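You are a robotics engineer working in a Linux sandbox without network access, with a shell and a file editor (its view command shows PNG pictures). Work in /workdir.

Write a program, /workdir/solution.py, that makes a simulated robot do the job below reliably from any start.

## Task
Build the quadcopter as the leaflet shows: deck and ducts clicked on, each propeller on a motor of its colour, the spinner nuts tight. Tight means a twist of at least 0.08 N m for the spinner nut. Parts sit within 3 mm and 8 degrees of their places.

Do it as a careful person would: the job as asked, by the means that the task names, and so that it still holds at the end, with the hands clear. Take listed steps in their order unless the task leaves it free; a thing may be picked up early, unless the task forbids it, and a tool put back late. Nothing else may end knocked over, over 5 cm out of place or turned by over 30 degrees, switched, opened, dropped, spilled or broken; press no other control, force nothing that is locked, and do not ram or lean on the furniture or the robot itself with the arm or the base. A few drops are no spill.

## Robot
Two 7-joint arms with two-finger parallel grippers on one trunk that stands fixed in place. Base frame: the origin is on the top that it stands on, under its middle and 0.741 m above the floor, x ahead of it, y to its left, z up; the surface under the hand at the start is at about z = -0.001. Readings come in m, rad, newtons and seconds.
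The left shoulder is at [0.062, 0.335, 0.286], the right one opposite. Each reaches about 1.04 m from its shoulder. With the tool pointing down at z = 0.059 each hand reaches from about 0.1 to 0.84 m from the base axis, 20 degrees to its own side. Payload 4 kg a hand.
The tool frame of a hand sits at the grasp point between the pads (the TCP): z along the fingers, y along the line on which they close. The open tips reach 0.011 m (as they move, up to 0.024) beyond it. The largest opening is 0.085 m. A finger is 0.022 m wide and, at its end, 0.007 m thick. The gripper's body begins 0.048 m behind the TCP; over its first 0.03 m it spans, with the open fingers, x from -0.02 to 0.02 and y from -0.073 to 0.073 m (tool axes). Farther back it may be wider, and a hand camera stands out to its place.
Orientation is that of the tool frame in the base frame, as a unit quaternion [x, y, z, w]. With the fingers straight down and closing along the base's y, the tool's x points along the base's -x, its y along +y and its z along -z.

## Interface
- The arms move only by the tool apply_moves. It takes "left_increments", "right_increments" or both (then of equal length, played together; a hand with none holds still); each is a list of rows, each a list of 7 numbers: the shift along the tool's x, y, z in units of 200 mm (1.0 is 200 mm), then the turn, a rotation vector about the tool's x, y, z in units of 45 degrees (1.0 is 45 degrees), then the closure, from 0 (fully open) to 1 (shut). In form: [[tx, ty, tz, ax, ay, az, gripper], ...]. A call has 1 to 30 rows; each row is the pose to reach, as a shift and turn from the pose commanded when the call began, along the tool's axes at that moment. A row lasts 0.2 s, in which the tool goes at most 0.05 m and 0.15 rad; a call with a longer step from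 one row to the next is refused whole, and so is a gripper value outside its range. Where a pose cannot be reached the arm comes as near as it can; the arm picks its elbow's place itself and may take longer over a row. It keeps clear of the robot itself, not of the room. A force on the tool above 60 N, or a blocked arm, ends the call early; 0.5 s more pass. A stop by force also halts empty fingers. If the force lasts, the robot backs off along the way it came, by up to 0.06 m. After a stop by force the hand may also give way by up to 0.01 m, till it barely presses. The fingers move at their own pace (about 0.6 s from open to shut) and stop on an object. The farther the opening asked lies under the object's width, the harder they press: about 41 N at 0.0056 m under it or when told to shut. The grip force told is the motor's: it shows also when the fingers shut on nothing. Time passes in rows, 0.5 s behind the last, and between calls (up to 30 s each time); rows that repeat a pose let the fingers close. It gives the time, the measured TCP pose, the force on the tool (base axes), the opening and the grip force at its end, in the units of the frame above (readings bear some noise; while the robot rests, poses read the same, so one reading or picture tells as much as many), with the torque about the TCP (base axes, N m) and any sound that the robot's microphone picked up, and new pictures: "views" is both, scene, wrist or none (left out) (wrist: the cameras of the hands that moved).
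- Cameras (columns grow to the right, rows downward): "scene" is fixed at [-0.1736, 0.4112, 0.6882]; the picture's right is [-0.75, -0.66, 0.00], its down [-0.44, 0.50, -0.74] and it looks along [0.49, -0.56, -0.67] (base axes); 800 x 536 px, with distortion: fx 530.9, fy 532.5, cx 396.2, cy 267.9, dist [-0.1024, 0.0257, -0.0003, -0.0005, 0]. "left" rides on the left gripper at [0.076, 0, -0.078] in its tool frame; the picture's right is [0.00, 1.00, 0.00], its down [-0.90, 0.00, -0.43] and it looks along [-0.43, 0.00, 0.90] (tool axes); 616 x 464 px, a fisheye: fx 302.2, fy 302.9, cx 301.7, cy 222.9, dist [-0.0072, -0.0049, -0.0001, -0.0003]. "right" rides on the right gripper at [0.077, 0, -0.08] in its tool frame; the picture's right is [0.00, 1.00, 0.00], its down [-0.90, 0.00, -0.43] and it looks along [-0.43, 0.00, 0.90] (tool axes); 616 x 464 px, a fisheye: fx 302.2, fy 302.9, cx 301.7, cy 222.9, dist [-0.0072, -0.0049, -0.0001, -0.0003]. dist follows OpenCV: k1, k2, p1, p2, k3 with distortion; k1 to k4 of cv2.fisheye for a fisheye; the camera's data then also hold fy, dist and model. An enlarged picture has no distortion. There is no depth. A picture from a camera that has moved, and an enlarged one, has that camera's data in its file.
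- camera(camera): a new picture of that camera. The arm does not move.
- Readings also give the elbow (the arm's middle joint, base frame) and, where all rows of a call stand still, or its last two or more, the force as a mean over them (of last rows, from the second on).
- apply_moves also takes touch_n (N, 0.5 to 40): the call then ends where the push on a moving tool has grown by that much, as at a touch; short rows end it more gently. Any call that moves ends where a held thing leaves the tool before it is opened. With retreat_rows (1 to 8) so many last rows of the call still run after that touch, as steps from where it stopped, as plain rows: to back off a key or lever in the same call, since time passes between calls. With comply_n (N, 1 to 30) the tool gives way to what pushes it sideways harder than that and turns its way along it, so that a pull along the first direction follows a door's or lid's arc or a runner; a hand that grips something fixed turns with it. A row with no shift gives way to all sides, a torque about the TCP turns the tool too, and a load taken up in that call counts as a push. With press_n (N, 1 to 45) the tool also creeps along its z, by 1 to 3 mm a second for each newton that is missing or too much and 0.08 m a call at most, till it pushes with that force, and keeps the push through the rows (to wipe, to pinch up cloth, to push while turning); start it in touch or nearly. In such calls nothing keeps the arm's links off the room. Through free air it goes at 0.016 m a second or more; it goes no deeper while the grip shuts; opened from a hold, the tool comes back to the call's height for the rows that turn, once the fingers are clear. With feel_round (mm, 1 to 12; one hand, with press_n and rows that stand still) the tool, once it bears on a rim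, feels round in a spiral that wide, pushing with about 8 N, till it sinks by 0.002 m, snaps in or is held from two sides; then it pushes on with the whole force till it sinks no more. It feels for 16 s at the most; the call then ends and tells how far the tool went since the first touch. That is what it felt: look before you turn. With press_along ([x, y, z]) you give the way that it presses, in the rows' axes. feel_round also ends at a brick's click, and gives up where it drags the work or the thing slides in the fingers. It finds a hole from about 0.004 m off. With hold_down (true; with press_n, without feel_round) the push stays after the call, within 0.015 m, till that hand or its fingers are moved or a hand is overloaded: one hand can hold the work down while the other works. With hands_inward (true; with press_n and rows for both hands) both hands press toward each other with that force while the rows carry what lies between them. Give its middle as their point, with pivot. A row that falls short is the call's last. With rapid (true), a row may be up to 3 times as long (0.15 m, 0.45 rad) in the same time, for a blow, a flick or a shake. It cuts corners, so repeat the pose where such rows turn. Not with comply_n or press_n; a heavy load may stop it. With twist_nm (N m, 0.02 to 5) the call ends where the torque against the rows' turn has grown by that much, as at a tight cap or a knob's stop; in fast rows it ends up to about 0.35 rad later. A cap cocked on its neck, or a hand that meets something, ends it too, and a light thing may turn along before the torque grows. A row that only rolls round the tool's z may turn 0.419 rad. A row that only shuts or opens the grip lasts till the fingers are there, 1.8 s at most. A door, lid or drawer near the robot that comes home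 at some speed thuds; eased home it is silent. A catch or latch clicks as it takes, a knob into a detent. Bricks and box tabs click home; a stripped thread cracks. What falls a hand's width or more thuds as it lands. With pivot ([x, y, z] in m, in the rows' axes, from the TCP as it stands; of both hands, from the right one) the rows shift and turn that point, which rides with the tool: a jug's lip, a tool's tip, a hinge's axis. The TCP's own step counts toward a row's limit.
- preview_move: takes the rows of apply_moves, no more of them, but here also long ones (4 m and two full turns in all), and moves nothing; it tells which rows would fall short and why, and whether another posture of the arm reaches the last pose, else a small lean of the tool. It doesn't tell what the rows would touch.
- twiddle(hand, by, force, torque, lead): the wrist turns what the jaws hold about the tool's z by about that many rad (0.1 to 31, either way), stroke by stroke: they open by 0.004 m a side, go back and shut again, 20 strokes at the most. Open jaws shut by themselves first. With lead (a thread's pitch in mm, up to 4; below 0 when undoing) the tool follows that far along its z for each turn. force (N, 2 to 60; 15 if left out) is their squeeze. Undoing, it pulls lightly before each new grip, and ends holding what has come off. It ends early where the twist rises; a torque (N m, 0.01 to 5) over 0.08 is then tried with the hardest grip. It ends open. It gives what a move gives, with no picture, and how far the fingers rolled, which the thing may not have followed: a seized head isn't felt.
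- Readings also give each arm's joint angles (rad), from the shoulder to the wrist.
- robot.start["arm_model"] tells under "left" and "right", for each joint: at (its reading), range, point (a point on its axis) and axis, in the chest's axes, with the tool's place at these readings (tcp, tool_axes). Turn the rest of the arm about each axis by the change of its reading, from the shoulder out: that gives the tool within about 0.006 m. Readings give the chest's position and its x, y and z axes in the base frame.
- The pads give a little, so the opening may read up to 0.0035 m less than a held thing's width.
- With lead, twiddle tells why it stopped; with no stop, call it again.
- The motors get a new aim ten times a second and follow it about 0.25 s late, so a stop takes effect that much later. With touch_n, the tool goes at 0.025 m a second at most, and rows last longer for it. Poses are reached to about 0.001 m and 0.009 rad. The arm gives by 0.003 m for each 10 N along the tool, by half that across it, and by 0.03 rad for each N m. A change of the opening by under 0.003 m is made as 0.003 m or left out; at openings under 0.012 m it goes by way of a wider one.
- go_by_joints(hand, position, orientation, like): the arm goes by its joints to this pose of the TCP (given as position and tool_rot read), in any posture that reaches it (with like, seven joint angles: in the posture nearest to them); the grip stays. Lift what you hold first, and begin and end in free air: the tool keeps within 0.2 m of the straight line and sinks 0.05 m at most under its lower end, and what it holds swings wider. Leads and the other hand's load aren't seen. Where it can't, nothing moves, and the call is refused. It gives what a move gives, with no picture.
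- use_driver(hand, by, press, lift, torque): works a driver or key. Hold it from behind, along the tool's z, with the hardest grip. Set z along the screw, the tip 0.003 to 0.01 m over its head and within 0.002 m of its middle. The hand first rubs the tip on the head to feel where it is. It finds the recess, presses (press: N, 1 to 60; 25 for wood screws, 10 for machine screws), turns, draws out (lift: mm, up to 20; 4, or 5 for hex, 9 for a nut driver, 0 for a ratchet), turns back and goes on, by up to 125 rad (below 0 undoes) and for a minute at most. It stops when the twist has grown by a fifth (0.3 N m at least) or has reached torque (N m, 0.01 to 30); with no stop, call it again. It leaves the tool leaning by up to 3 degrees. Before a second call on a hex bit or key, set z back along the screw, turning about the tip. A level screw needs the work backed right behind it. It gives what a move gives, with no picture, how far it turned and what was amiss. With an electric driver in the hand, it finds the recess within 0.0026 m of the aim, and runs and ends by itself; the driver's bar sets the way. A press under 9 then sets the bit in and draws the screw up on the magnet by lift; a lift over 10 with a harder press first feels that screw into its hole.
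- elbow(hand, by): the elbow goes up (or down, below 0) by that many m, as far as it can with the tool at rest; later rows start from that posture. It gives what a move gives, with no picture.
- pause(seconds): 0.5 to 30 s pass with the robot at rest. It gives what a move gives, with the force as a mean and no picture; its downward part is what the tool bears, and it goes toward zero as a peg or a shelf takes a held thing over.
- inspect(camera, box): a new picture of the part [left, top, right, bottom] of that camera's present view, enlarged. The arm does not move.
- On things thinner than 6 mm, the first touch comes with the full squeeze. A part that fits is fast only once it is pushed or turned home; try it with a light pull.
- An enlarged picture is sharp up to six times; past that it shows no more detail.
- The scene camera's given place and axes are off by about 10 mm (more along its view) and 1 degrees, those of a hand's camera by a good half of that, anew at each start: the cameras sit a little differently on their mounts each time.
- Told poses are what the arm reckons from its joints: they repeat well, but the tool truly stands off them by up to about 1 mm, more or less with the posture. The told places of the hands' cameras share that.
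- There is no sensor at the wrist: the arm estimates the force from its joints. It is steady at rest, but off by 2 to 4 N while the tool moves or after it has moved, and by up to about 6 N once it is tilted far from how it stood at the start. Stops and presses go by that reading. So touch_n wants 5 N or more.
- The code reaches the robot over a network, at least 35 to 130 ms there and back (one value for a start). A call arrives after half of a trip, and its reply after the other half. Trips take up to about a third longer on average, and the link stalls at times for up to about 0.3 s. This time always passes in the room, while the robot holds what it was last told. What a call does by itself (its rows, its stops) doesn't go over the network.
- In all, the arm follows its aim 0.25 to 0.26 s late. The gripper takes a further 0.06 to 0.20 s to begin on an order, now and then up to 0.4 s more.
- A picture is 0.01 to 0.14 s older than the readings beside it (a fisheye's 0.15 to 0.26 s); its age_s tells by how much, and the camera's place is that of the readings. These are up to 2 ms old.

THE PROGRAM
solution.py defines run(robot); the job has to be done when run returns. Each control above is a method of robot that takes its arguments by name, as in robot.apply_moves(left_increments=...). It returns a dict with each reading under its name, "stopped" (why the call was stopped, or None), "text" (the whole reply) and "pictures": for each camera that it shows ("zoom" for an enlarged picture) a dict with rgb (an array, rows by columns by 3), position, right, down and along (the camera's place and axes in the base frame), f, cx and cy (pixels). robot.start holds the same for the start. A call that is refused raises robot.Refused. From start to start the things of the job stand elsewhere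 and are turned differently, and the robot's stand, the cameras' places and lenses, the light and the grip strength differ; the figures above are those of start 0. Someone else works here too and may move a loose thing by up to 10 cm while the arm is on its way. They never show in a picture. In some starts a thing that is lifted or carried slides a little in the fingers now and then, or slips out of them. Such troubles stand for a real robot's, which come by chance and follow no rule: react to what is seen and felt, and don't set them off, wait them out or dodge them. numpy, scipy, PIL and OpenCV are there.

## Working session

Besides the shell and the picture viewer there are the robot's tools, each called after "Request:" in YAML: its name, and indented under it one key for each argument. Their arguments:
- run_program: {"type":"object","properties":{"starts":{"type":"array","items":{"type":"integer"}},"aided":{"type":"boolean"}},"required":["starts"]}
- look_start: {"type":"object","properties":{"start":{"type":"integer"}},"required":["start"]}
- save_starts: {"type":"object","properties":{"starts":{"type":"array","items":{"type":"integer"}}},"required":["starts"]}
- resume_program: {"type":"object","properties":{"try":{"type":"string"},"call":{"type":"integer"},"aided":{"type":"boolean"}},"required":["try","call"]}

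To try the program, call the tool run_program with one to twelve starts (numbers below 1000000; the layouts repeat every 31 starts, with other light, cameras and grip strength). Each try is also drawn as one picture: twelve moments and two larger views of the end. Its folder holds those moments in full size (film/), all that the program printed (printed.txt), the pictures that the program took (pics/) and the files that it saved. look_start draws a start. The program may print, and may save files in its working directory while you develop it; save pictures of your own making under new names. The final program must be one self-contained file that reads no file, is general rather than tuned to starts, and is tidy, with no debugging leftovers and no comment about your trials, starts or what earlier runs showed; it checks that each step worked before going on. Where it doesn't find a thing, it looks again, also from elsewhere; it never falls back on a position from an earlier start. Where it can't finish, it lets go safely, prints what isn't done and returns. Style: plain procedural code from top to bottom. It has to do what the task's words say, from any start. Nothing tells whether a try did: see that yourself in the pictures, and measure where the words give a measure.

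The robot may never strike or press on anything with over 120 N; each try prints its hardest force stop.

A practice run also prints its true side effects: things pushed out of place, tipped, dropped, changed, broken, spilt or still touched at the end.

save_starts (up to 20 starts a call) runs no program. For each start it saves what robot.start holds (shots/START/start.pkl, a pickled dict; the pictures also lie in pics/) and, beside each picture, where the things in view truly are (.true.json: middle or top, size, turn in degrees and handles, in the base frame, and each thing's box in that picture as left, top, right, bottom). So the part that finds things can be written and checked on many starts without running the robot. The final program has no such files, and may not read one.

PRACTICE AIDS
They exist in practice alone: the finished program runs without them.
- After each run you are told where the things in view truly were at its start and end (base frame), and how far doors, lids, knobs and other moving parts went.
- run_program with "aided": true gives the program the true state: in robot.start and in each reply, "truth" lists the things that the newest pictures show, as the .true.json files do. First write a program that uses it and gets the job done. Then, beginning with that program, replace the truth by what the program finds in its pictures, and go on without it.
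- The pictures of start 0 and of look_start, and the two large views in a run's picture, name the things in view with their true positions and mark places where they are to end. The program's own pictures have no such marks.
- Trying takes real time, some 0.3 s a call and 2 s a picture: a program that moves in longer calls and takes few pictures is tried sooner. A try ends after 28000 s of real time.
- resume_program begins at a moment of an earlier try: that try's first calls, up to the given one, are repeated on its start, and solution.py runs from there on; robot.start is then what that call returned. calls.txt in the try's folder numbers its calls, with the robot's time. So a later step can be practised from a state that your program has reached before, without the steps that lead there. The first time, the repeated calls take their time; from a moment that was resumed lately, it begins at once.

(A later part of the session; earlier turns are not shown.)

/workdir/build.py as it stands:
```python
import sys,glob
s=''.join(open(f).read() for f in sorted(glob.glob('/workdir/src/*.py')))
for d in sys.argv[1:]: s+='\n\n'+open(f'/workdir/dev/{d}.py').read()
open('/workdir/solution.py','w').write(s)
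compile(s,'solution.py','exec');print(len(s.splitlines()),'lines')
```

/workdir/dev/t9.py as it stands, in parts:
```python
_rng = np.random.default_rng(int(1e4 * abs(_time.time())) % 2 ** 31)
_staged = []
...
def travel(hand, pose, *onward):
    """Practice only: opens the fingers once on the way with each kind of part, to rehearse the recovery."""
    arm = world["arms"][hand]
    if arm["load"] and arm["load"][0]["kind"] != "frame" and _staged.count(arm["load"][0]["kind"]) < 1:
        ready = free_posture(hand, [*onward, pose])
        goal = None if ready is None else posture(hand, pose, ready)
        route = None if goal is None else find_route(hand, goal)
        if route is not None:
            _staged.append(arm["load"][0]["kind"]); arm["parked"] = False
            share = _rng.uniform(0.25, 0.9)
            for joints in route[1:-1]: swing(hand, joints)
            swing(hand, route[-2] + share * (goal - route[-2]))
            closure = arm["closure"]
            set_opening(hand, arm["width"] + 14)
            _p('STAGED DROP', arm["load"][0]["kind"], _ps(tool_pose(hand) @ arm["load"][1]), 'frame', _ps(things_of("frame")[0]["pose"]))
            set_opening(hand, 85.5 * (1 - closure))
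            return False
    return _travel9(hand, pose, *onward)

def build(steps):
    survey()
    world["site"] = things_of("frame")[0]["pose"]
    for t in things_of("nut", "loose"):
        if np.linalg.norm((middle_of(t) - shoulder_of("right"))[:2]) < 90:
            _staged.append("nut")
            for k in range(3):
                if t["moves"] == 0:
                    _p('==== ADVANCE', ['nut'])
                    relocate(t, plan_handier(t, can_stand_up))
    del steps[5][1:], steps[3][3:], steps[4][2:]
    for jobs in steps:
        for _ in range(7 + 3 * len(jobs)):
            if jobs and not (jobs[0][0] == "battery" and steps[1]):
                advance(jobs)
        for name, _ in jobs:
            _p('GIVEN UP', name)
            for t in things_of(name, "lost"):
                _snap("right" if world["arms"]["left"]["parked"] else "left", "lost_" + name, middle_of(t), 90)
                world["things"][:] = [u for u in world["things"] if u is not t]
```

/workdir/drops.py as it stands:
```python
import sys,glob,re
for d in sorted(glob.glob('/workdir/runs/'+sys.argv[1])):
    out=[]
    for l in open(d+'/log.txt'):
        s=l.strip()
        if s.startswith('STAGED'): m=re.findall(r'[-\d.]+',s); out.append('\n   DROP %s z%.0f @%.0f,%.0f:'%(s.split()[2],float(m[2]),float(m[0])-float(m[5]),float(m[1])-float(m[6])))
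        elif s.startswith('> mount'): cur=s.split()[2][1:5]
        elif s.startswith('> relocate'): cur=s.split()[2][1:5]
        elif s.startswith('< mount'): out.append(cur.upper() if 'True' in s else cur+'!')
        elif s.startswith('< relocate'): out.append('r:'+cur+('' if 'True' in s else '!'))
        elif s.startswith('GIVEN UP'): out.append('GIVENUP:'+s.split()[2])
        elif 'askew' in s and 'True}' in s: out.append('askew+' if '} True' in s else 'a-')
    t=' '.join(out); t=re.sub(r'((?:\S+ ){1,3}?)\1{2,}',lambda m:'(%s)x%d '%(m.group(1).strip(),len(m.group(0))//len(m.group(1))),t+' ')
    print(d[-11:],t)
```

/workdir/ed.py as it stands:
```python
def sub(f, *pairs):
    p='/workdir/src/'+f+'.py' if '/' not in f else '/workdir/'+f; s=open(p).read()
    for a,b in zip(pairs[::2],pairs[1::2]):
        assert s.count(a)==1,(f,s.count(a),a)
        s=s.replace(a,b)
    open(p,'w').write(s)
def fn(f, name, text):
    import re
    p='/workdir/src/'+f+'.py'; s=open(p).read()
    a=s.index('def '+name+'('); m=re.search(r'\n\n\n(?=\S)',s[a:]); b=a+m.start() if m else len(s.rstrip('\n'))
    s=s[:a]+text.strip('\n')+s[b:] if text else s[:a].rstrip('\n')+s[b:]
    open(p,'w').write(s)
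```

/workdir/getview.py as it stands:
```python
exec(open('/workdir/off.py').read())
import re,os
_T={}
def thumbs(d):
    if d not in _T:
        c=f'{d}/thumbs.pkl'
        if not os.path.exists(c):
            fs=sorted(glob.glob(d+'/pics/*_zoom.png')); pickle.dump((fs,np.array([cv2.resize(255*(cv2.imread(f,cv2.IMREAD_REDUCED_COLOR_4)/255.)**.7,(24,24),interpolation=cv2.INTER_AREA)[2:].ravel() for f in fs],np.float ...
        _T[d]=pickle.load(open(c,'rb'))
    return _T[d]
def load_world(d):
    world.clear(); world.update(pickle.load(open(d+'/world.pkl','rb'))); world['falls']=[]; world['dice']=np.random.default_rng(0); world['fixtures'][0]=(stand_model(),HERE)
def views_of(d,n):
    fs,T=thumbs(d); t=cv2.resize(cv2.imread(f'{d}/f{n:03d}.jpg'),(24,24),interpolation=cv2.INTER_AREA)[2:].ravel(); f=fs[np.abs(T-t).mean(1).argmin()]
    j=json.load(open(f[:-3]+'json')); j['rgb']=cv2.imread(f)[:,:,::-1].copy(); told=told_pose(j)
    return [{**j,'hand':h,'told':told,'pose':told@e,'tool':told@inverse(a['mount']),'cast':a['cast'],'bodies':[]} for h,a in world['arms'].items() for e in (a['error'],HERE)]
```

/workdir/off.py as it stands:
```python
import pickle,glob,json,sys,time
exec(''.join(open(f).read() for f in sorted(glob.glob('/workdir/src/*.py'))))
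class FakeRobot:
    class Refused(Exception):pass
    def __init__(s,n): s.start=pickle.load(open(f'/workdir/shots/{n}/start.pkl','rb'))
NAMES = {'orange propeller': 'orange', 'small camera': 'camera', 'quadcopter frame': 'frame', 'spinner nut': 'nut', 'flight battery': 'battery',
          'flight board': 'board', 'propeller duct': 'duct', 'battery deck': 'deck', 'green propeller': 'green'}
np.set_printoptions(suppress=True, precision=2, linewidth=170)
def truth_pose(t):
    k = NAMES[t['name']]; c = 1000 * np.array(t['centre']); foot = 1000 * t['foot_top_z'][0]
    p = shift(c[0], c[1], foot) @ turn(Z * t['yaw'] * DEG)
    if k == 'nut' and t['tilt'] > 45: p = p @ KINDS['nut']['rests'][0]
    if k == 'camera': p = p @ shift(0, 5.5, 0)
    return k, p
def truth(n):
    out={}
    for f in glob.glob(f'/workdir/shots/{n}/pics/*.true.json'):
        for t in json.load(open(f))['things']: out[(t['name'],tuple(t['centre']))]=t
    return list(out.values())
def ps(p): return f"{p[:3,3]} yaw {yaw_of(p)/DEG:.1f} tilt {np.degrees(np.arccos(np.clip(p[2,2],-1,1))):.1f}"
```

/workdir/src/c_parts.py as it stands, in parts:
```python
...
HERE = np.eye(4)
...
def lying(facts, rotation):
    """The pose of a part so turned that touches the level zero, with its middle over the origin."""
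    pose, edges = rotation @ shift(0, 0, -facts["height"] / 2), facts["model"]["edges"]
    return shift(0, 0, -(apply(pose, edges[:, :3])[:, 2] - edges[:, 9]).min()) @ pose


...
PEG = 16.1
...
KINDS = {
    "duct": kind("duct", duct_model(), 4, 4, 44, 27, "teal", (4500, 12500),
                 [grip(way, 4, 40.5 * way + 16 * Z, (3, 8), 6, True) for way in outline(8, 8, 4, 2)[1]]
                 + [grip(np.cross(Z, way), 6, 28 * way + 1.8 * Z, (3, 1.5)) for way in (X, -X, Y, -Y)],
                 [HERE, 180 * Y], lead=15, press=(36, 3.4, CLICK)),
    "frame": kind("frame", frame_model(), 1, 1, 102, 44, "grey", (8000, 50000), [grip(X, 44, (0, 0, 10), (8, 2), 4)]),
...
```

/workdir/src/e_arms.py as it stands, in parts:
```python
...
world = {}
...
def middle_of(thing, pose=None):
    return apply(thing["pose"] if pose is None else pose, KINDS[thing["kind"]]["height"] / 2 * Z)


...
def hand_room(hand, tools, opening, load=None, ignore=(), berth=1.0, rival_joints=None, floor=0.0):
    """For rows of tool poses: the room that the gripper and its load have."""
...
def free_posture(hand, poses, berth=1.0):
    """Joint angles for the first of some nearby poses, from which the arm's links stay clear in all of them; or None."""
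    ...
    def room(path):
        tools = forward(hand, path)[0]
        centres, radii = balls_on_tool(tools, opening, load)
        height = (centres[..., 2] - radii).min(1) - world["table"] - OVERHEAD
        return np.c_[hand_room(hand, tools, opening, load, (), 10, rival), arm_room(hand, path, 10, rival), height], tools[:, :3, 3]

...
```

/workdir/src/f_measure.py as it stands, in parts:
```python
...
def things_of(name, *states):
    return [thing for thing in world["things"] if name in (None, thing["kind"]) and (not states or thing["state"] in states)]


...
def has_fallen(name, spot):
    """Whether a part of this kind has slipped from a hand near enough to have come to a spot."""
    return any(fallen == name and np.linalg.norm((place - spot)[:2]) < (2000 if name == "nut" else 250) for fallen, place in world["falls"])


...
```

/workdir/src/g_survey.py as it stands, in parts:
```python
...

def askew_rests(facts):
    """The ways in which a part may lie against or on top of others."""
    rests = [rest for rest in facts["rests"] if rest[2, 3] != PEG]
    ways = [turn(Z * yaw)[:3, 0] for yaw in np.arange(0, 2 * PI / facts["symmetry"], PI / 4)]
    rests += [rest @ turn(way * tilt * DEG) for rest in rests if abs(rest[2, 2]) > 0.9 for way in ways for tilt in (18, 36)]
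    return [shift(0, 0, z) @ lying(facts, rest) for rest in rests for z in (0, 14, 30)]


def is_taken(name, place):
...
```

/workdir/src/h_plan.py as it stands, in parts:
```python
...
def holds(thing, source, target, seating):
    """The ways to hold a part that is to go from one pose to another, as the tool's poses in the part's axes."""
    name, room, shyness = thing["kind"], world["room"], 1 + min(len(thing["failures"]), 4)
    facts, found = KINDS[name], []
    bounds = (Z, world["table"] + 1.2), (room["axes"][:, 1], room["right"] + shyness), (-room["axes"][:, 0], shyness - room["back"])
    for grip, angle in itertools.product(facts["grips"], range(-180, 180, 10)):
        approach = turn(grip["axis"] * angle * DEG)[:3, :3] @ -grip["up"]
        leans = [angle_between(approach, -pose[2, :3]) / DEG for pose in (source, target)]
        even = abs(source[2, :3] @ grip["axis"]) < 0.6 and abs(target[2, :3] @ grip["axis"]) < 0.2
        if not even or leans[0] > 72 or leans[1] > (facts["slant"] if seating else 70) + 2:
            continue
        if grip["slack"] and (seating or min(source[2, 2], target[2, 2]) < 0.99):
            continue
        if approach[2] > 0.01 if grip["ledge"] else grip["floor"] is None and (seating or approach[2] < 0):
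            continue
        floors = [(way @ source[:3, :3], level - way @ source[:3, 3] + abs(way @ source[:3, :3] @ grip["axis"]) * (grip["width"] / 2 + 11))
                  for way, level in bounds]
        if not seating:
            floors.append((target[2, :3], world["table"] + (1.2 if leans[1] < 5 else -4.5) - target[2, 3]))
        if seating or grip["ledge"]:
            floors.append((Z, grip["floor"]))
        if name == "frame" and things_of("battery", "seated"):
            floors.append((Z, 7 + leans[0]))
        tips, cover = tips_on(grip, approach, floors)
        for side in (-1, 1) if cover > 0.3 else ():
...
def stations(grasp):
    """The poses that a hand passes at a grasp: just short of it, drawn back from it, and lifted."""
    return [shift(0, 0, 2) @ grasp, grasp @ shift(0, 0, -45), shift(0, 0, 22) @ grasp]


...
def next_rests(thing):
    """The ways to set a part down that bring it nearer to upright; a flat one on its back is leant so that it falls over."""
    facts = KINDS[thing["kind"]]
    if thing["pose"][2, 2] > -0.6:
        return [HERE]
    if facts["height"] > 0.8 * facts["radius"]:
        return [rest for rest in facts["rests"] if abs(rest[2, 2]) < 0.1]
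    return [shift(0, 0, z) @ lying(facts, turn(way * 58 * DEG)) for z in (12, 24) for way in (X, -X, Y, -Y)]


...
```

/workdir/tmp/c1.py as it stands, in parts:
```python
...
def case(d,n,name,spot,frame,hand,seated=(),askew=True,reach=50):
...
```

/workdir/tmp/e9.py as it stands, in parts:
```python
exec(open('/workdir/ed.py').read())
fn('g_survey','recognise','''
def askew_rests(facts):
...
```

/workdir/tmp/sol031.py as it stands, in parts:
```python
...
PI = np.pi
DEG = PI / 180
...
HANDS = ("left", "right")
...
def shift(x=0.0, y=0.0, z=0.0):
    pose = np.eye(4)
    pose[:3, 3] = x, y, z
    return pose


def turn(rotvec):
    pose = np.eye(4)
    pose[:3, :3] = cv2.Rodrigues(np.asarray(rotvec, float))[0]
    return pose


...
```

```bash
cd /workdir && cat > tmp/c2.py <<'E'
exec(open('/workdir/getview.py').read())
load_world('runs/032_start46')
for name in ('board','deck','duct'):
    t=things_of(name)[0]; f=KINDS[name]
    for rest in f['rests'][1:]:
      t['pose']=shift(350,-120,world['table'])@rest
      for tilt in (0,30,45,55,62,70):
        print(name,round(rest[2,2],1),tilt,[[len(holds(t,t['pose'],shift(0,0,world['table']+z)@lying(f,turn(w*tilt*DEG)),False)) for w in (X,Y)] for z in (0,12,24,36,50)])
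E
python3 tmp/c2.py; python3 - <<'E'
import cv2
im=cv2.imread('/workdir/runs/032_start39/f097.jpg'); cv2.imwrite('/workdir/tmp/m.png',cv2.resize(im[240:500,70:330],None,fx=3,fy=3))
E
```

```text
board -1.0 0 [[0, 0], [0, 0], [0, 0], [0, 0], [0, 0]]
board -1.0 30 [[0, 0], [0, 0], [0, 0], [0, 0], [0, 0]]
board -1.0 45 [[0, 0], [0, 0], [0, 0], [0, 0], [0, 0]]
board -1.0 55 [[0, 0], [0, 0], [0, 0], [1, 1], [1, 1]]
board -1.0 62 [[0, 0], [1, 1], [2, 2], [2, 2], [3, 3]]
board -1.0 70 [[2, 2], [3, 3], [4, 4], [4, 4], [5, 5]]
deck -1.0 0 [[0, 0], [0, 0], [0, 0], [0, 0], [0, 0]]
deck -1.0 30 [[0, 0], [0, 0], [0, 0], [0, 0], [0, 0]]
deck -1.0 45 [[0, 0], [0, 0], [0, 0], [0, 0], [0, 0]]
deck -1.0 55 [[0, 0], [0, 0], [1, 0], [1, 0], [1, 0]]
deck -1.0 62 [[2, 0], [2, 0], [3, 0], [3, 0], [3, 0]]
deck -1.0 70 [[3, 0], [4, 0], [5, 0], [5, 0], [5, 0]]
deck -0.2 0 [[3, 3], [4, 4], [5, 5], [5, 5], [6, 6]]
deck -0.2 30 [[0, 9], [0, 9], [0, 10], [0, 10], [0, 10]]
deck -0.2 45 [[0, 10], [0, 10], [0, 10], [0, 10], [0, 10]]
deck -0.2 55 [[0, 10], [0, 10], [0, 10], [0, 10], [0, 10]]
deck -0.2 62 [[0, 10], [0, 10], [0, 10], [0, 10], [0, 10]]
deck -0.2 70 [[0, 10], [0, 10], [0, 10], [0, 10], [0, 10]]
duct -1.0 0 [[0, 0], [0, 0], [0, 0], [0, 0], [0, 0]]
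duct -1.0 30 [[0, 0], [0, 0], [0, 0], [0, 0], [0, 0]]
duct -1.0 45 [[1, 1], [1, 1], [1, 1], [1, 1], [2, 2]]
duct -1.0 55 [[2, 2], [3, 3], [3, 3], [3, 3], [4, 4]]
duct -1.0 62 [[5, 5], [6, 6], [7, 7], [7, 7], [8, 8]]
duct -1.0 70 [[8, 8], [10, 10], [10, 10], [11, 11], [12, 12]]
```

View /workdir/tmp/m.png

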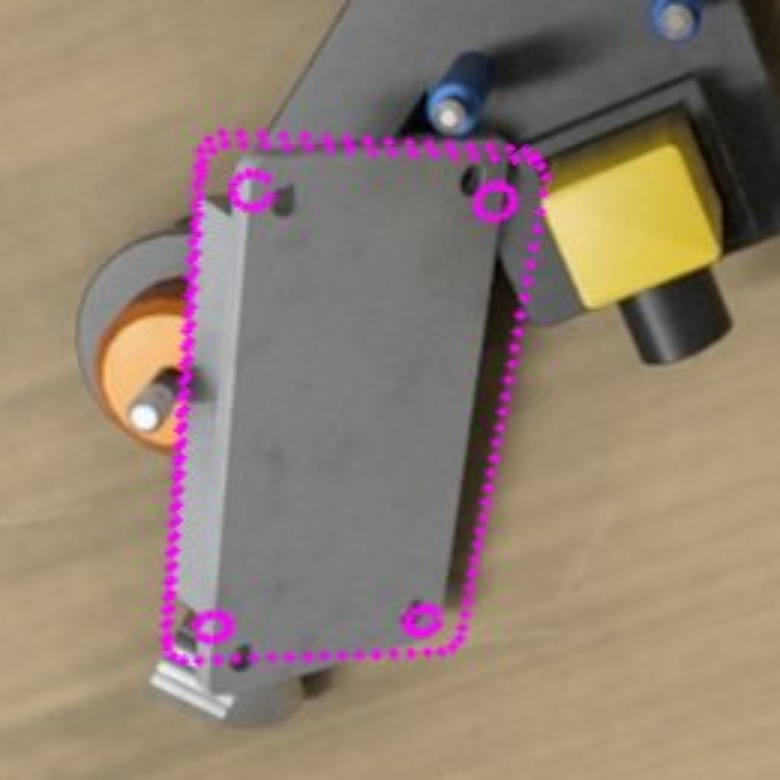

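```bash
cd /workdir && python3 - <<'E'
exec(open('ed.py').read())
fn('g_survey','askew_rests','''def askew_rests(facts):
    """The ways in which a part may lie against or on top of others."""
    ways = [turn(Z * yaw)[:3, 0] for yaw in np.arange(0, 2 * PI / facts["symmetry"], PI / 4)]
    level = [(HERE, z) for z in (0, 10, 20, 32)]
    tilted = [(turn(way * tilt * DEG), z) for way in ways for tilt, z in ((18, 0), (18, 14), (18, 30), (36, 0), (36, 16), (54, 3))]
    return [shift(0, 0, z) @ lying(facts, rest @ tilt) for rest in facts["rests"] if rest[2, 3] != PEG
            for tilt, z in level + (tilted if abs(rest[2, 2]) > 0.9 else [])]
''')
sub('h_plan','''turn(way * 58 * DEG)''','''turn(way * 61 * DEG)''',
'''    bounds = (Z, world["table"] + 1.2), (room["axes"][:, 1], room["right"] + shyness), (-room["axes"][:, 0], shyness - room["back"])
    for grip, angle in itertools.product(facts["grips"], range(-180, 180, 10)):
''','''    walls = (room["axes"][:, 1], room["right"] + shyness), (-room["axes"][:, 0], shyness - room["back"])
    depths = [world["table"] + 1.2] + [middle_of(thing)[2] - 2] * has_fallen(name, middle_of(thing))
    for grip, angle, lowest in itertools.product(facts["grips"], range(-180, 180, 10), depths):
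''','''                  for way, level in bounds]''','''                  for way, level in ((Z, lowest), *walls)]''')
E
python3 tmp/c1.py
```

```text
   e0.80 c0.72 [ 276.93 -205.77   16.55] yaw 10.9 tilt 38.3
032_start50 board True 74s
    holds 36 ways 0 best room [np.float64(2.5), np.float64(2.5)]
   e0.78 c1.00 [ 329.87 -124.72    7.71] yaw -160.5 tilt 180.0
032_start46 board True 3s
    holds 2 ways 2 best room [np.float64(5.6), np.float64(5.6)]
    holds 2 ways 0 best room [np.float64(-15.0), np.float64(-15.0)]
    holds 2 ways 0 best room [np.float64(4.5), np.float64(4.5)]
    holds 2 ways 0 best room [np.float64(8.7), np.float64(7.6)]
    holds 4 ways 2 best room [np.float64(5.6), np.float64(5.6)]
    holds 4 ways 0 best room [np.float64(-13.2), np.float64(-13.2)]
    holds 4 ways 0 best room [np.float64(5.5), np.float64(5.5)]
    holds 4 ways 0 best room [np.float64(8.7), np.float64(8.0)]
   e0.80 c1.00 [313.48  40.31  22.55] yaw 78.0 tilt 134.0
032_start39 deck True 36s
    holds 0 ways 0 best room 
    holds 0 ways 0 best room 
    holds 0 ways 0 best room 
    holds 4 ways 5 best room [np.float64(0.9), np.float64(0.9)]
    holds 0 ways 0 best room 
    holds 0 ways 0 best room 
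    holds 0 ways 0 best room 
    holds 4 ways 5 best room [np.float64(0.9), np.float64(0.9)]
   e0.79 c1.00 [ 444.84 -131.5     6.22] yaw 19.5 tilt 90.0
032_start34 battery True 5s
    holds 13 ways 1 best room [np.float64(1.1), np.float64(1.1)]
   e0.91 c0.85 [ 451.85 -226.62   12.83] yaw -80.2 tilt 88.0
032_start50 battery True 4s
    holds 7 ways 0 best room [np.float64(0.5), np.float64(0.5)]
   e0.85 c1.00 [ 448.97 -226.69   13.45] yaw -77.3 tilt 88.6
032_start50 battery True 58s
    holds 6 ways 0 best room [np.float64(-4.6), np.float64(-4.6)]
```

```bash
cd /workdir && cat > tmp/c3.py <<'E'
__name__='x'
exec(open('/workdir/tmp/c1.py').read())
t=case('032_start50',58,'board',(277,-203,20),(303.1,-189.1,-5.7,14.7),'left',reach=8)
for x in holds(t,t['pose'],shift(0,0,world['table']),False):
    o=x['width']+x['slack']+8; P=stations(t['pose']@x['tool']); r=hand_room('left',P,o,ignore=[t])
    if r[0]>-3: print(ps(x['tool']),x['width'],r,hand_room('left',[P[0]@shift(0,0,-b) for b in range(3,40,3)],o,ignore=[t]).min(),[free_posture(h,P) is not None for h in HANDS])
E
python3 tmp/c3.py
```

```text
   e0.80 c0.72 [ 276.94 -205.76   16.59] yaw 10.9 tilt 38.3
032_start50 board True 12s
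    holds 36 ways 0 best room [np.float64(2.5), np.float64(2.5)]
[ 0.   11.85 31.12] yaw -90.0 tilt 170.0 21.6 [ 2.54 26.33 11.62] 1.8033284291439697 [False, False]
[ 0.   11.85 31.12] yaw 90.0 tilt 170.0 21.6 [ 2.54 26.33 11.62] 1.8033284291439697 [False, False]
[ 0.   10.   31.89] yaw 90.0 tilt 180.0 21.6 [ 1.48 22.59 13.52] 1.3178432462867251 [False, False]
[ 0.   10.78 32.02] yaw -90.0 tilt 160.0 21.6 [-1.14 29.04  8.38] -1.1402078739606254 [True, False]
[ 0.   10.78 32.02] yaw 90.0 tilt 160.0 21.6 [-1.14 29.04  8.38] -1.1402078739606254 [True, False]
[ 0.   10.   31.89] yaw -90.0 tilt 180.0 21.6 [ 1.48 22.59 13.52] 1.3178432462867251 [False, False]
[ 0.    6.15 32.72] yaw 90.0 tilt 170.0 21.6 [-1.17 13.26 13.7 ] -1.1847786997398688 [False, False]
[ 0.    6.15 32.72] yaw -90.0 tilt 170.0 21.6 [-1.17 13.26 13.7 ] -1.1847786997398688 [False, False]
```

```bash
cd /workdir && python3 - <<'E'
exec(open('ed.py').read())
sub('./dev/t9.py','''    if arm["load"] and arm["load"][0]["kind"] != "frame" and _staged.count(arm["load"][0]["kind"]) < 1:''','''    import sys
    if arm["load"] and arm["load"][0]["kind"] not in ("frame", "orange", "green") and _staged.count(arm["load"][0]["kind"]) < 1 + (arm["load"][0]["kind"] == "nut") and sys._getframe(1).f_code.co_name == "insert":''',
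'''_rng.uniform(0.25, 0.9)''','''_rng.uniform(0.75, 0.97) if arm["load"][0]["kind"] == "nut" else _rng.uniform(0.25, 0.9)''','''            _staged.append("nut")\n''','','''steps[3][3:], ''','')
E
python3 build.py dbg t9
```

```text
2473 lines
```

Request:
run_program:
  starts: [36,50,32,34,35,39,46,41]

```text
start 36: the program ran to its end; ended at 2784 s after 1166 calls; force stops 0; side effects: none; picture: runs/033_start36/film.png
truly, at the start (base frame, m): quadcopter frame middle [0.323, -0.305, 0.022], turned -97.0 degrees; flight board middle [0.18, -0.342, 0.007], turned -73.0 degrees; small camera middle [0.237, -0.563, 0.014], turned -101.0 degrees; flight battery middle [0.404, -0.582, 0.014], turned 99.0 degrees; orange propeller middle [0.235, -0.454, 0.02], turned -103.0 degrees; green propeller middle [0.275, -0.463, 0.02], turned -103.0 degrees; green propeller middle [0.316, -0.473, 0.02], turned -103.0 degrees; orange propeller middle [0.357, -0.483, 0.02], turned -103.0 degrees; battery deck middle [0.064, -0.477, 0.007], turned -27.0 degrees; propeller duct middle [0.333, 0.021, 0.013], turned -99.0 degrees; propeller duct middle [0.108, -0.145, 0.013], turned 178.0 degrees; propeller duct middle [0.438, -0.071, 0.013], turned 22.0 degrees; propeller duct middle [0.259, -0.099, 0.013], turned 51.0 degrees; spinner nut middle [0.073, -0.405, 0.008], turned -5.0 degrees; spinner nut middle [0.168, -0.282, 0.008], turned -53.0 degrees; spinner nut middle [0.433, -0.33, 0.008], turned -100.0 degrees
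truly, at the end (base frame, m): quadcopter frame middle [0.339, -0.256, 0.022], turned -112.0 degrees; small camera middle [0.342, -0.356, 0.029], turned 33.0 degrees; flight battery middle [0.343, -0.258, 0.055], turned -113.0 degrees; orange propeller middle [0.235, -0.453, 0.02], turned -103.0 degrees; green propeller middle [0.275, -0.463, 0.02], turned -103.0 degrees; green propeller middle [0.411, -0.212, 0.031], turned 159.0 degrees; orange propeller middle [0.36, -0.338, 0.031], turned -20.0 degrees; battery deck middle [0.343, -0.257, 0.045], turned -112.0 degrees; propeller duct middle [0.319, -0.174, 0.026], turned -112.0 degrees; propeller duct middle [0.267, -0.3, 0.026], turned -113.0 degrees; propeller duct middle [0.411, -0.212, 0.026], turned 158.0 degrees; propeller duct middle [0.36, -0.338, 0.026], turned 158.0 degrees; spinner nut middle [0.047, -0.402, 0.008], turned 86.0 degrees; spinner nut middle [0.36, -0.338, 0.046], turned -154.0 degrees; spinner nut middle [0.386, -0.316, 0.008], turned -117.0 degrees; spinner nut middle [0.377, -0.319, 0.022], turned 146.0 degrees
Not fitted: camera.

start 50: the program ran to its end; ended at 1664 s after 865 calls; force stops 0; side effects: none; picture: runs/033_start50/film.png
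truly, at the start (base frame, m): quadcopter frame middle [0.303, -0.188, 0.017], turned 14.0 degrees; flight board middle [0.148, -0.256, 0.002], turned -96.0 degrees; small camera middle [0.501, -0.205, 0.009], turned 86.0 degrees; flight battery middle [0.54, -0.408, 0.009], turned -144.0 degrees; orange propeller middle [0.398, -0.315, 0.015], turned -76.0 degrees; green propeller middle [0.439, -0.305, 0.015], turned -76.0 degrees; green propeller middle [0.48, -0.294, 0.015], turned -76.0 degrees; orange propeller middle [0.521, -0.284, 0.015], turned -76.0 degrees; battery deck middle [0.283, -0.368, 0.002], turned -89.0 degrees; propeller duct middle [0.153, 0.119, 0.008], turned 5.0 degrees; propeller duct middle [0.264, 0.007, 0.008], turned -80.0 degrees; propeller duct middle [0.356, 0.174, 0.008], turned -53.0 degrees; propeller duct middle [0.4, -0.001, 0.008], turned 173.0 degrees; spinner nut middle [0.521, -0.129, 0.003], turned 124.0 degrees; spinner nut middle [0.45, -0.377, 0.003], turned 109.0 degrees; spinner nut middle [0.47, -0.093, 0.003], turned -4.0 degrees
truly, at the end (base frame, m): quadcopter frame middle [0.304, -0.19, 0.017], turned 14.0 degrees; flight board middle [0.304, -0.186, 0.018], turned -166.0 degrees; small camera middle [0.319, -0.245, 0.021], turned 14.0 degrees; flight battery middle [0.304, -0.186, 0.05], turned -166.0 degrees; orange propeller middle [0.398, -0.315, 0.015], turned -76.0 degrees; green propeller middle [0.227, -0.158, 0.026], turned -76.0 degrees; green propeller middle [0.48, -0.295, 0.015], turned -76.0 degrees; orange propeller middle [0.358, -0.125, 0.026], turned -61.0 degrees; battery deck middle [0.303, -0.186, 0.04], turned 14.0 degrees; propeller duct middle [0.382, -0.222, 0.02], turned 104.0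 degrees; propeller duct middle [0.226, -0.158, 0.02], turned -77.0 degrees; propeller duct middle [0.25, -0.255, 0.02], turned 104.0 degrees; propeller duct middle [0.358, -0.125, 0.02], turned 14.0 degrees; spinner nut middle [0.415, 0.065, 0.005], turned 2.0 degrees; spinner nut middle [0.364, -0.091, 0.002], turned -74.0 degrees; spinner nut middle [0.382, -0.109, 0.003], turned -115.0 degrees
Not fitted: spinner nut.

start 32: the program ran to its end; ended at 2258 s after 1007 calls; force stops 0; side effects: none; picture: runs/033_start32/film.png
truly, at the start (base frame, m): quadcopter frame middle [0.309, -0.173, 0.019], turned -101.0 degrees; flight board middle [0.22, -0.451, 0.004], turned -37.0 degrees; small camera middle [0.172, -0.363, 0.011], turned 23.0 degrees; flight battery middle [0.434, -0.469, 0.011], turned 161.0 degrees; orange propeller middle [0.259, -0.359, 0.017], turned -100.0 degrees; green propeller middle [0.3, -0.366, 0.017], turned -100.0 degrees; green propeller middle [0.341, -0.373, 0.017], turned -100.0 degrees; orange propeller middle [0.383, -0.38, 0.017], turned -100.0 degrees; battery deck middle [0.138, -0.188, 0.004], turned 123.0 degrees; propeller duct middle [0.148, -0.006, 0.011], turned 52.0 degrees; propeller duct middle [0.175, 0.174, 0.011], turned 44.0 degrees; propeller duct middle [0.515, 0.103, 0.011], turned 34.0 degrees; propeller duct middle [0.323, 0.026, 0.011], turned 4.0 degrees; spinner nut middle [0.334, -0.478, 0.005], turned -9.0 degrees; spinner nut middle [0.527, -0.476, 0.005], turned 146.0 degrees; spinner nut middle [0.283, -0.287, 0.005], turned -43.0 degrees
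truly, at the end (base frame, m): quadcopter frame middle [0.309, -0.173, 0.019], turned -103.0 degrees; small camera middle [0.253, -0.159, 0.023], turned -102.0 degrees; flight battery middle [0.313, -0.173, 0.052], turned 77.0 degrees; orange propeller middle [0.258, -0.359, 0.017], turned -100.0 degrees; green propeller middle [0.373, -0.118, 0.028], turned 167.0 degrees; green propeller middle [0.341, -0.373, 0.017], turned -100.0 degrees; orange propeller middle [0.342, -0.25, 0.028], turned 167.0 degrees; battery deck middle [0.313, -0.173, 0.042], turned -103.0 degrees; propeller duct middle [0.342, -0.25, 0.023], turned -103.0 degrees; propeller duct middle [0.245, -0.227, 0.023], turned 77.0 degrees; propeller duct middle [0.276, -0.095, 0.023], turned -13.0 degrees; propeller duct middle [0.373, -0.118, 0.023], turned 42.0 degrees; spinner nut middle [0.334, -0.478, 0.005], turned -9.0 degrees; spinner nut middle [0.527, -0.476, 0.005], turned 146.0 degrees; spinner nut middle [0.36, -0.191, 0.019], turned 12.0 degrees; spinner nut middle [0.342, -0.25, 0.044], turned 125.0 degrees
The quadcopter is built.

start 34: the program ran to its end; ended at 1657 s after 786 calls; force stops 0; side effects: none; picture: runs/033_start34/film.png
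truly, at the start (base frame, m): quadcopter frame middle [0.38, -0.046, 0.014], turned -69.0 degrees; flight board middle [0.188, -0.118, -0.001], turned -122.0 degrees; small camera middle [0.521, -0.058, 0.006], turned -96.0 degrees; flight battery middle [0.506, -0.285, 0.006], turned 19.0 degrees; orange propeller middle [0.381, -0.21, 0.012], turned -78.0 degrees; green propeller middle [0.422, -0.201, 0.012], turned -78.0 degrees; green propeller middle [0.463, -0.192, 0.012], turned -78.0 degrees; orange propeller middle [0.504, -0.183, 0.012], turned -78.0 degrees; battery deck middle [0.319, -0.342, -0.001], turned -125.0 degrees; propeller duct middle [0.22, 0.255, 0.005], turned 180.0 degrees; propeller duct middle [0.2, -0.011, 0.005], turned -72.0 degrees; propeller duct middle [0.572, 0.268, 0.005], turned 46.0 degrees; propeller duct middle [0.323, 0.125, 0.005], turned -65.0 degrees; spinner nut middle [0.172, -0.235, 0.0], turned 71.0 degrees; spinner nut middle [0.5, 0.056, 0.0], turned 81.0 degrees; spinner nut middle [0.703, -0.289, 0.0], turned -51.0 degrees
truly, at the end (base frame, m): quadcopter frame middle [0.368, -0.036, 0.014], turned -69.0 degrees; flight board middle [0.371, -0.035, 0.015], turned -69.0 degrees; small camera middle [0.314, -0.057, 0.018], turned -70.0 degrees; flight battery middle [0.372, -0.034, 0.047], turned 111.0 degrees; orange propeller middle [0.381, -0.211, 0.012], turned -52.0 degrees; green propeller middle [0.39, 0.045, 0.023], turned -160.0 degrees; green propeller middle [0.463, -0.192, 0.012], turned -78.0 degrees; orange propeller middle [0.439, -0.082, 0.023], turned -158.0 degrees; battery deck middle [0.371, -0.035, 0.037], turned 111.0 degrees; propeller duct middle [0.345, -0.118, 0.017], turned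 -159.0 degrees; propeller duct middle [0.297, 0.009, 0.017], turned 21.0 degrees; propeller duct middle [0.39, 0.045, 0.017], turned -69.0 degrees; propeller duct middle [0.439, -0.082, 0.017], turned 21.0 degrees; spinner nut middle [0.462, 0.005, -0.001], turned 111.0 degrees; spinner nut middle [0.439, -0.082, 0.038], turned 118.0 degrees; spinner nut middle [0.703, -0.289, 0.0], turned -51.0 degrees
The quadcopter is built.

start 35: the program ran to its end; ended at 1959 s after 907 calls; force stops 0; side effects: none; picture: runs/033_start35/film.png
truly, at the start (base frame, m): quadcopter frame middle [0.424, -0.365, 0.016], turned -86.0 degrees; flight board middle [0.475, -0.692, 0.001], turned -126.0 degrees; small camera middle [0.131, -0.477, 0.008], turned 94.0 degrees; flight battery middle [0.135, -0.648, 0.008], turned 125.0 degrees; orange propeller middle [0.357, -0.591, 0.014], turned -83.0 degrees; green propeller middle [0.399, -0.586, 0.014], turned -83.0 degrees; green propeller middle [0.441, -0.581, 0.014], turned -83.0 degrees; orange propeller middle [0.482, -0.575, 0.014], turned -83.0 degrees; battery deck middle [0.303, -0.487, 0.001], turned 102.0 degrees; propeller duct middle [0.24, -0.116, 0.008], turned -67.0 degrees; propeller duct middle [0.182, -0.308, 0.008], turned 12.0 degrees; propeller duct middle [0.508, -0.037, 0.008], turned -102.0 degrees; propeller duct middle [0.374, -0.198, 0.008], turned -167.0 degrees; spinner nut middle [0.31, -0.698, 0.002], turned -69.0 degrees; spinner nut middle [0.466, -0.483, 0.002], turned 178.0 degrees; spinner nut middle [0.286, -0.375, 0.002], turned 130.0 degrees
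truly, at the end (base frame, m): quadcopter frame middle [0.302, -0.26, 0.016], turned -86.0 degrees; flight board middle [0.306, -0.259, 0.017], turned 94.0 degrees; small camera middle [0.245, -0.263, 0.02], turned -86.0 degrees; flight battery middle [0.306, -0.259, 0.049], turned -86.0 degrees; orange propeller middle [0.356, -0.324, 0.025], turned 3.0 degrees; green propeller middle [0.347, -0.188, 0.025], turned -176.0 degrees; green propeller middle [0.441, -0.581, 0.014], turned -83.0 degrees; orange propeller middle [0.482, -0.575, 0.014], turned -83.0 degrees; battery deck middle [0.306, -0.259, 0.039], turned 94.0 degrees; propeller duct middle [0.248, -0.195, 0.02], turned -87.0 degrees; propeller duct middle [0.256, -0.331, 0.02], turned 92.0 degrees; propeller duct middle [0.347, -0.189, 0.02], turned -177.0 degrees; propeller duct middle [0.356, -0.324, 0.02], turned -87.0 degrees; spinner nut middle [0.31, -0.698, 0.002], turned -69.0 degrees; spinner nut middle [0.371, -0.301, 0.004], turned -65.0 degrees; spinner nut middle [0.356, -0.324, 0.041], turned -150.0 degrees
The quadcopter is built.

start 39: the program ran to its end; ended at 2792 s after 1462 calls; force stops 0; side effects: none; picture: runs/033_start39/film.png
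truly, at the start (base frame, m): quadcopter frame middle [0.389, 0.01, 0.019], turned -75.0 degrees; flight board middle [0.544, -0.273, 0.004], turned -19.0 degrees; small camera middle [0.183, -0.093, 0.011], turned -52.0 degrees; flight battery middle [0.126, -0.174, 0.011], turned -49.0 degrees; orange propeller middle [0.312, -0.221, 0.017], turned -78.0 degrees; green propeller middle [0.353, -0.212, 0.017], turned -78.0 degrees; green propeller middle [0.394, -0.203, 0.017], turned -78.0 degrees; orange propeller middle [0.435, -0.194, 0.017], turned -78.0 degrees; battery deck middle [0.168, -0.012, 0.004], turned -102.0 degrees; propeller duct middle [0.205, 0.253, 0.011], turned -102.0 degrees; propeller duct middle [0.153, 0.099, 0.011], turned -23.0 degrees; propeller duct middle [0.444, 0.299, 0.011], turned 18.0 degrees; propeller duct middle [0.364, 0.168, 0.011], turned -77.0 degrees; spinner nut middle [0.384, -0.122, 0.005], turned -1.0 degrees; spinner nut middle [0.267, -0.046, 0.005], turned 150.0 degrees; spinner nut middle [0.252, -0.113, 0.005], turned 77.0 degrees
truly, at the end (base frame, m): quadcopter frame middle [0.392, 0.008, 0.019], turned -75.0 degrees; flight board middle [0.185, -0.184, 0.004], turned -50.0 degrees; small camera middle [0.337, -0.007, 0.023], turned -74.0 degrees; flight battery middle [0.397, 0.008, 0.052], turned 105.0 degrees; orange propeller middle [0.459, -0.045, 0.029], turned -165.0 degrees; green propeller middle [0.423, 0.086, 0.028], turned -165.0 degrees; green propeller middle [0.394, -0.203, 0.017], turned -78.0 degrees; orange propeller middle [0.435, -0.194, 0.017], turned -78.0 degrees; battery deck middle [0.396, 0.009, 0.042], turned -75.0 degrees; propeller duct middle [0.459, -0.045, 0.023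], turned -75.0 degrees; propeller duct middle [0.362, -0.071, 0.023], turned -75.0 degrees; propeller duct middle [0.423, 0.087, 0.023], turned -164.0 degrees; propeller duct middle [0.326, 0.06, 0.023], turned -74.0 degrees; spinner nut middle [0.429, -0.056, 0.038], turned 161.0 degrees; spinner nut middle [0.32, 0.027, 0.005], turned 156.0 degrees; spinner nut middle [0.405, -0.022, 0.007], turned -26.0 degrees
Not fitted: flight board, spinner nut.

start 46: the program ran to its end; ended at 1641 s after 757 calls; force stops 0; side effects: none; picture: runs/033_start46/film.png
truly, at the start (base frame, m): quadcopter frame middle [0.376, 0.016, 0.016], turned -92.0 degrees; flight board middle [0.191, -0.286, 0.001], turned -5.0 degrees; small camera middle [0.501, -0.081, 0.008], turned -88.0 degrees; flight battery middle [0.486, -0.306, 0.008], turned 118.0 degrees; orange propeller middle [0.329, -0.224, 0.015], turned -82.0 degrees; green propeller middle [0.371, -0.218, 0.015], turned -82.0 degrees; green propeller middle [0.412, -0.212, 0.015], turned -82.0 degrees; orange propeller middle [0.454, -0.206, 0.015], turned -82.0 degrees; battery deck middle [0.349, -0.323, 0.001], turned -86.0 degrees; propeller duct middle [0.054, 0.183, 0.008], turned -60.0 degrees; propeller duct middle [0.155, -0.047, 0.008], turned -167.0 degrees; propeller duct middle [0.301, 0.23, 0.008], turned -86.0 degrees; propeller duct middle [0.198, 0.12, 0.008], turned 22.0 degrees; spinner nut middle [0.526, -0.167, 0.002], turned -11.0 degrees; spinner nut middle [0.223, -0.123, 0.002], turned 21.0 degrees; spinner nut middle [0.626, -0.271, 0.002], turned 48.0 degrees
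truly, at the end (base frame, m): quadcopter frame middle [0.376, 0.021, 0.016], turned -93.0 degrees; flight board middle [0.379, 0.021, 0.017], turned 87.0 degrees; small camera middle [0.318, 0.023, 0.02], turned -93.0 degrees; flight battery middle [0.415, 0.231, 0.009], turned 60.0 degrees; orange propeller middle [0.329, -0.224, 0.015], turned -82.0 degrees; green propeller middle [0.371, -0.218, 0.015], turned -82.0 degrees; green propeller middle [0.429, 0.086, 0.026], turned -3.0 degrees; orange propeller middle [0.422, -0.049, 0.026], turned -24.0 degrees; battery deck middle [0.38, 0.021, 0.039], turned -93.0 degrees; propeller duct middle [0.422, -0.05, 0.02], turned -3.0 degrees; propeller duct middle [0.429, 0.086, 0.02], turned 178.0 degrees; propeller duct middle [0.322, -0.045, 0.02], turned -92.0 degrees; propeller duct middle [0.329, 0.091, 0.02], turned -93.0 degrees; spinner nut middle [0.382, -0.018, 0.005], turned 120.0 degrees; spinner nut middle [0.405, -0.075, 0.002], turned 134.0 degrees; spinner nut middle [0.626, -0.271, 0.002], turned 48.0 degrees
Not fitted: battery.

start 41: the program ran to its end; ended at 1807 s after 809 calls; force stops 0; side effects: none; picture: runs/033_start41/film.png
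truly, at the start (base frame, m): quadcopter frame middle [0.36, -0.112, 0.014], turned -78.0 degrees; flight board middle [0.142, -0.251, -0.001], turned 75.0 degrees; small camera middle [0.322, -0.438, 0.006], turned 31.0 degrees; flight battery middle [0.432, 0.037, 0.006], turned -152.0 degrees; orange propeller middle [0.398, -0.275, 0.013], turned -94.0 degrees; green propeller middle [0.44, -0.279, 0.013], turned -94.0 degrees; green propeller middle [0.482, -0.282, 0.013], turned -94.0 degrees; orange propeller middle [0.524, -0.285, 0.013], turned -94.0 degrees; battery deck middle [0.192, -0.395, -0.001], turned -78.0 degrees; propeller duct middle [0.254, 0.189, 0.006], turned 19.0 degrees; propeller duct middle [0.295, 0.065, 0.006], turned 21.0 degrees; propeller duct middle [0.138, -0.006, 0.006], turned 73.0 degrees; propeller duct middle [0.165, -0.142, 0.006], turned 44.0 degrees; spinner nut middle [0.406, 0.112, 0.0], turned -142.0 degrees; spinner nut middle [0.338, -0.341, 0.0], turned -172.0 degrees; spinner nut middle [0.494, -0.053, 0.0], turned 15.0 degrees
truly, at the end (base frame, m): quadcopter frame middle [0.365, -0.112, 0.014], turned -80.0 degrees; flight board middle [0.369, -0.111, 0.015], turned -79.0 degrees; small camera middle [0.308, -0.122, 0.018], turned -80.0 degrees; flight battery middle [0.369, -0.112, 0.047], turned -80.0 degrees; orange propeller middle [0.398, -0.275, 0.013], turned -94.0 degrees; green propeller middle [0.402, -0.036, 0.024], turned 10.0 degrees; green propeller middle [0.482, -0.282, 0.013], turned -94.0 degrees; orange propeller middle [0.426, -0.17, 0.024], turned -171.0 degrees; battery deck middle [0.369, -0.111, 0.037], turned 100.0 degrees; propeller duct middle [0.304, -0.054, 0.018], turned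 -80.0 degrees; propeller duct middle [0.426, -0.17, 0.018], turned -170.0 degrees; propeller duct middle [0.402, -0.036, 0.018], turned 101.0 degrees; propeller duct middle [0.328, -0.188, 0.018], turned 9.0 degrees; spinner nut middle [0.444, -0.148, 0.0], turned 91.0 degrees; spinner nut middle [0.426, -0.17, 0.039], turned -65.0 degrees; spinner nut middle [0.494, -0.053, 0.0], turned 15.0 degrees
The quadcopter is built.
```

```bash
cd /workdir; python3 drops.py '033*'
```

```text
033_start32 
   DROP camera z129 @-48,5: came! r:boar 
   DROP board z86 @58,66: boar! CAME r:boar (r:boar!)x3 r:boar r:boar! BOAR 
   DROP deck z86 @-39,-10: deck! r:deck! r:deck! r:deck r:deck! DECK 
   DROP battery z97 @116,-171: batt! askew+ batt! BATT r:nut 
   DROP duct z87 @-13,22: duct! askew+ (DUCT)x3 r:duct DUCT oran! GREE ORAN 
   DROP nut z86 @62,-43: nut! r:nut r:nut 
   DROP nut z92 @52,-18: nut! askew+ r:nut r:nut NUT 
033_start34 r:fram 
   DROP camera z80 @55,-2: came! 
   DROP board z72 @-23,-18: boar! askew+ r:boar! BOAR CAME r:deck 
   DROP deck z86 @56,119: deck! DECK 
   DROP battery z83 @64,-66: batt! a- r:batt BATT 
   DROP duct z74 @-99,45: duct! (DUCT)x4 oran! gree! ORAN GREE r:nut 
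   DROP nut z83 @81,15: nut! r:nut 
   DROP nut z83 @81,19: nut! r:nut NUT 
033_start35 r:came 
   DROP camera z90 @3,178: came! 
   DROP board z99 @5,0: boar! askew+ BOAR r:came CAME 
   DROP deck z89 @-42,-64: deck! askew+ r:nut r:duct r:fram r:nut r:deck! r:deck r:deck! DECK 
   DROP battery z87 @30,-127: batt! BATT 
   DROP duct z85 @-57,98: duct! askew+ DUCT duct! (DUCT)x3 ORAN GREE 
   DROP nut z80 @70,-41: nut! askew+ r:nut! r:nut 
   DROP nut z82 @103,-37: nut! r:nut r:nut NUT 
033_start36 (r:nut!)x3 r:fram r:came 
   DROP camera z100 @-64,130: came! a- a- 
   DROP board z99 @5,-3: boar! askew+ askew+ BOAR r:duct! (r:duct)x3 (a-)x8 GIVENUP:camera r:deck! 
   DROP deck z97 @-23,259: deck! DECK batt! 
   DROP battery z88 @26,-30: batt! r:batt BATT 
   DROP duct z93 @95,118: duct! (DUCT)x3 r:nut r:nut DUCT ORAN GREE 
   DROP nut z87 @48,-52: nut! r:nut 
   DROP nut z88 @62,-42: nut! askew+ r:nut r:nut nut! NUT 
033_start39 came! 
   DROP board z78 @63,-69: boar! 
   DROP camera z86 @-98,-32: came! r:nut r:came came! r:boar r:boar! CAME GIVENUP:board 
   DROP deck z96 @-140,-31: deck! DECK 
   DROP battery z95 @-118,-119: batt! r:batt BATT 
   DROP duct z92 @78,124: duct! DUCT duct! (DUCT)x3 ORAN GREE 
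   DROP nut z84 @48,-62: nut! askew+ r:nut! r:nut! a- r:nut! r:nut a- a- r:nut 
   DROP nut z88 @11,-18: nut! askew+ a- a- r:nut r:nut GIVENUP:nut 
033_start41 
   DROP camera z78 @-50,-11: came! 
   DROP board z103 @4,-0: boar! askew+ BOAR r:came CAME r:deck! r:deck 
   DROP deck z93 @70,227: deck! DECK 
   DROP battery z92 @50,86: batt! a- r:batt BATT 
   DROP duct z79 @-12,-92: duct! askew+ (DUCT)x4 ORAN GREE r:nut 
   DROP nut z77 @67,-42: nut! askew+ r:nut r:nut 
   DROP nut z79 @67,-9: nut! (r:nut)x3 NUT 
033_start46 
   DROP camera z74 @-26,-16: came! 
   DROP board z88 @-101,-230: boar! CAME BOAR 
   DROP deck z121 @9,-5: deck! askew+ DECK 
   DROP battery z85 @47,-60: batt! askew+ r:batt r:batt! r:duct GIVENUP:battery 
   DROP duct z91 @-116,66: duct! (DUCT)x4 ORAN GREE r:nut 
   DROP nut z82 @29,-78: nut! askew+ r:nut r:nut 
   DROP nut z83 @12,-45: nut! r:nut r:nut NUT 
033_start50 
   DROP camera z87 @119,-40: came! 
   DROP board z77 @-64,-29: boar! CAME BOAR r:deck 
   DROP deck z92 @155,227: deck! DECK 
   DROP battery z87 @84,-26: batt! r:batt BATT 
   DROP duct z79 @74,102: duct! (DUCT)x4 ORAN GREE r:nut 
   DROP nut z84 @75,92: nut! r:nut r:nut 
   DROP nut z82 @70,87: nut! askew+ r:nut! a- a- r:nut! a- askew+ r:nut r:nut! r:nut GIVENUP:nut 
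```

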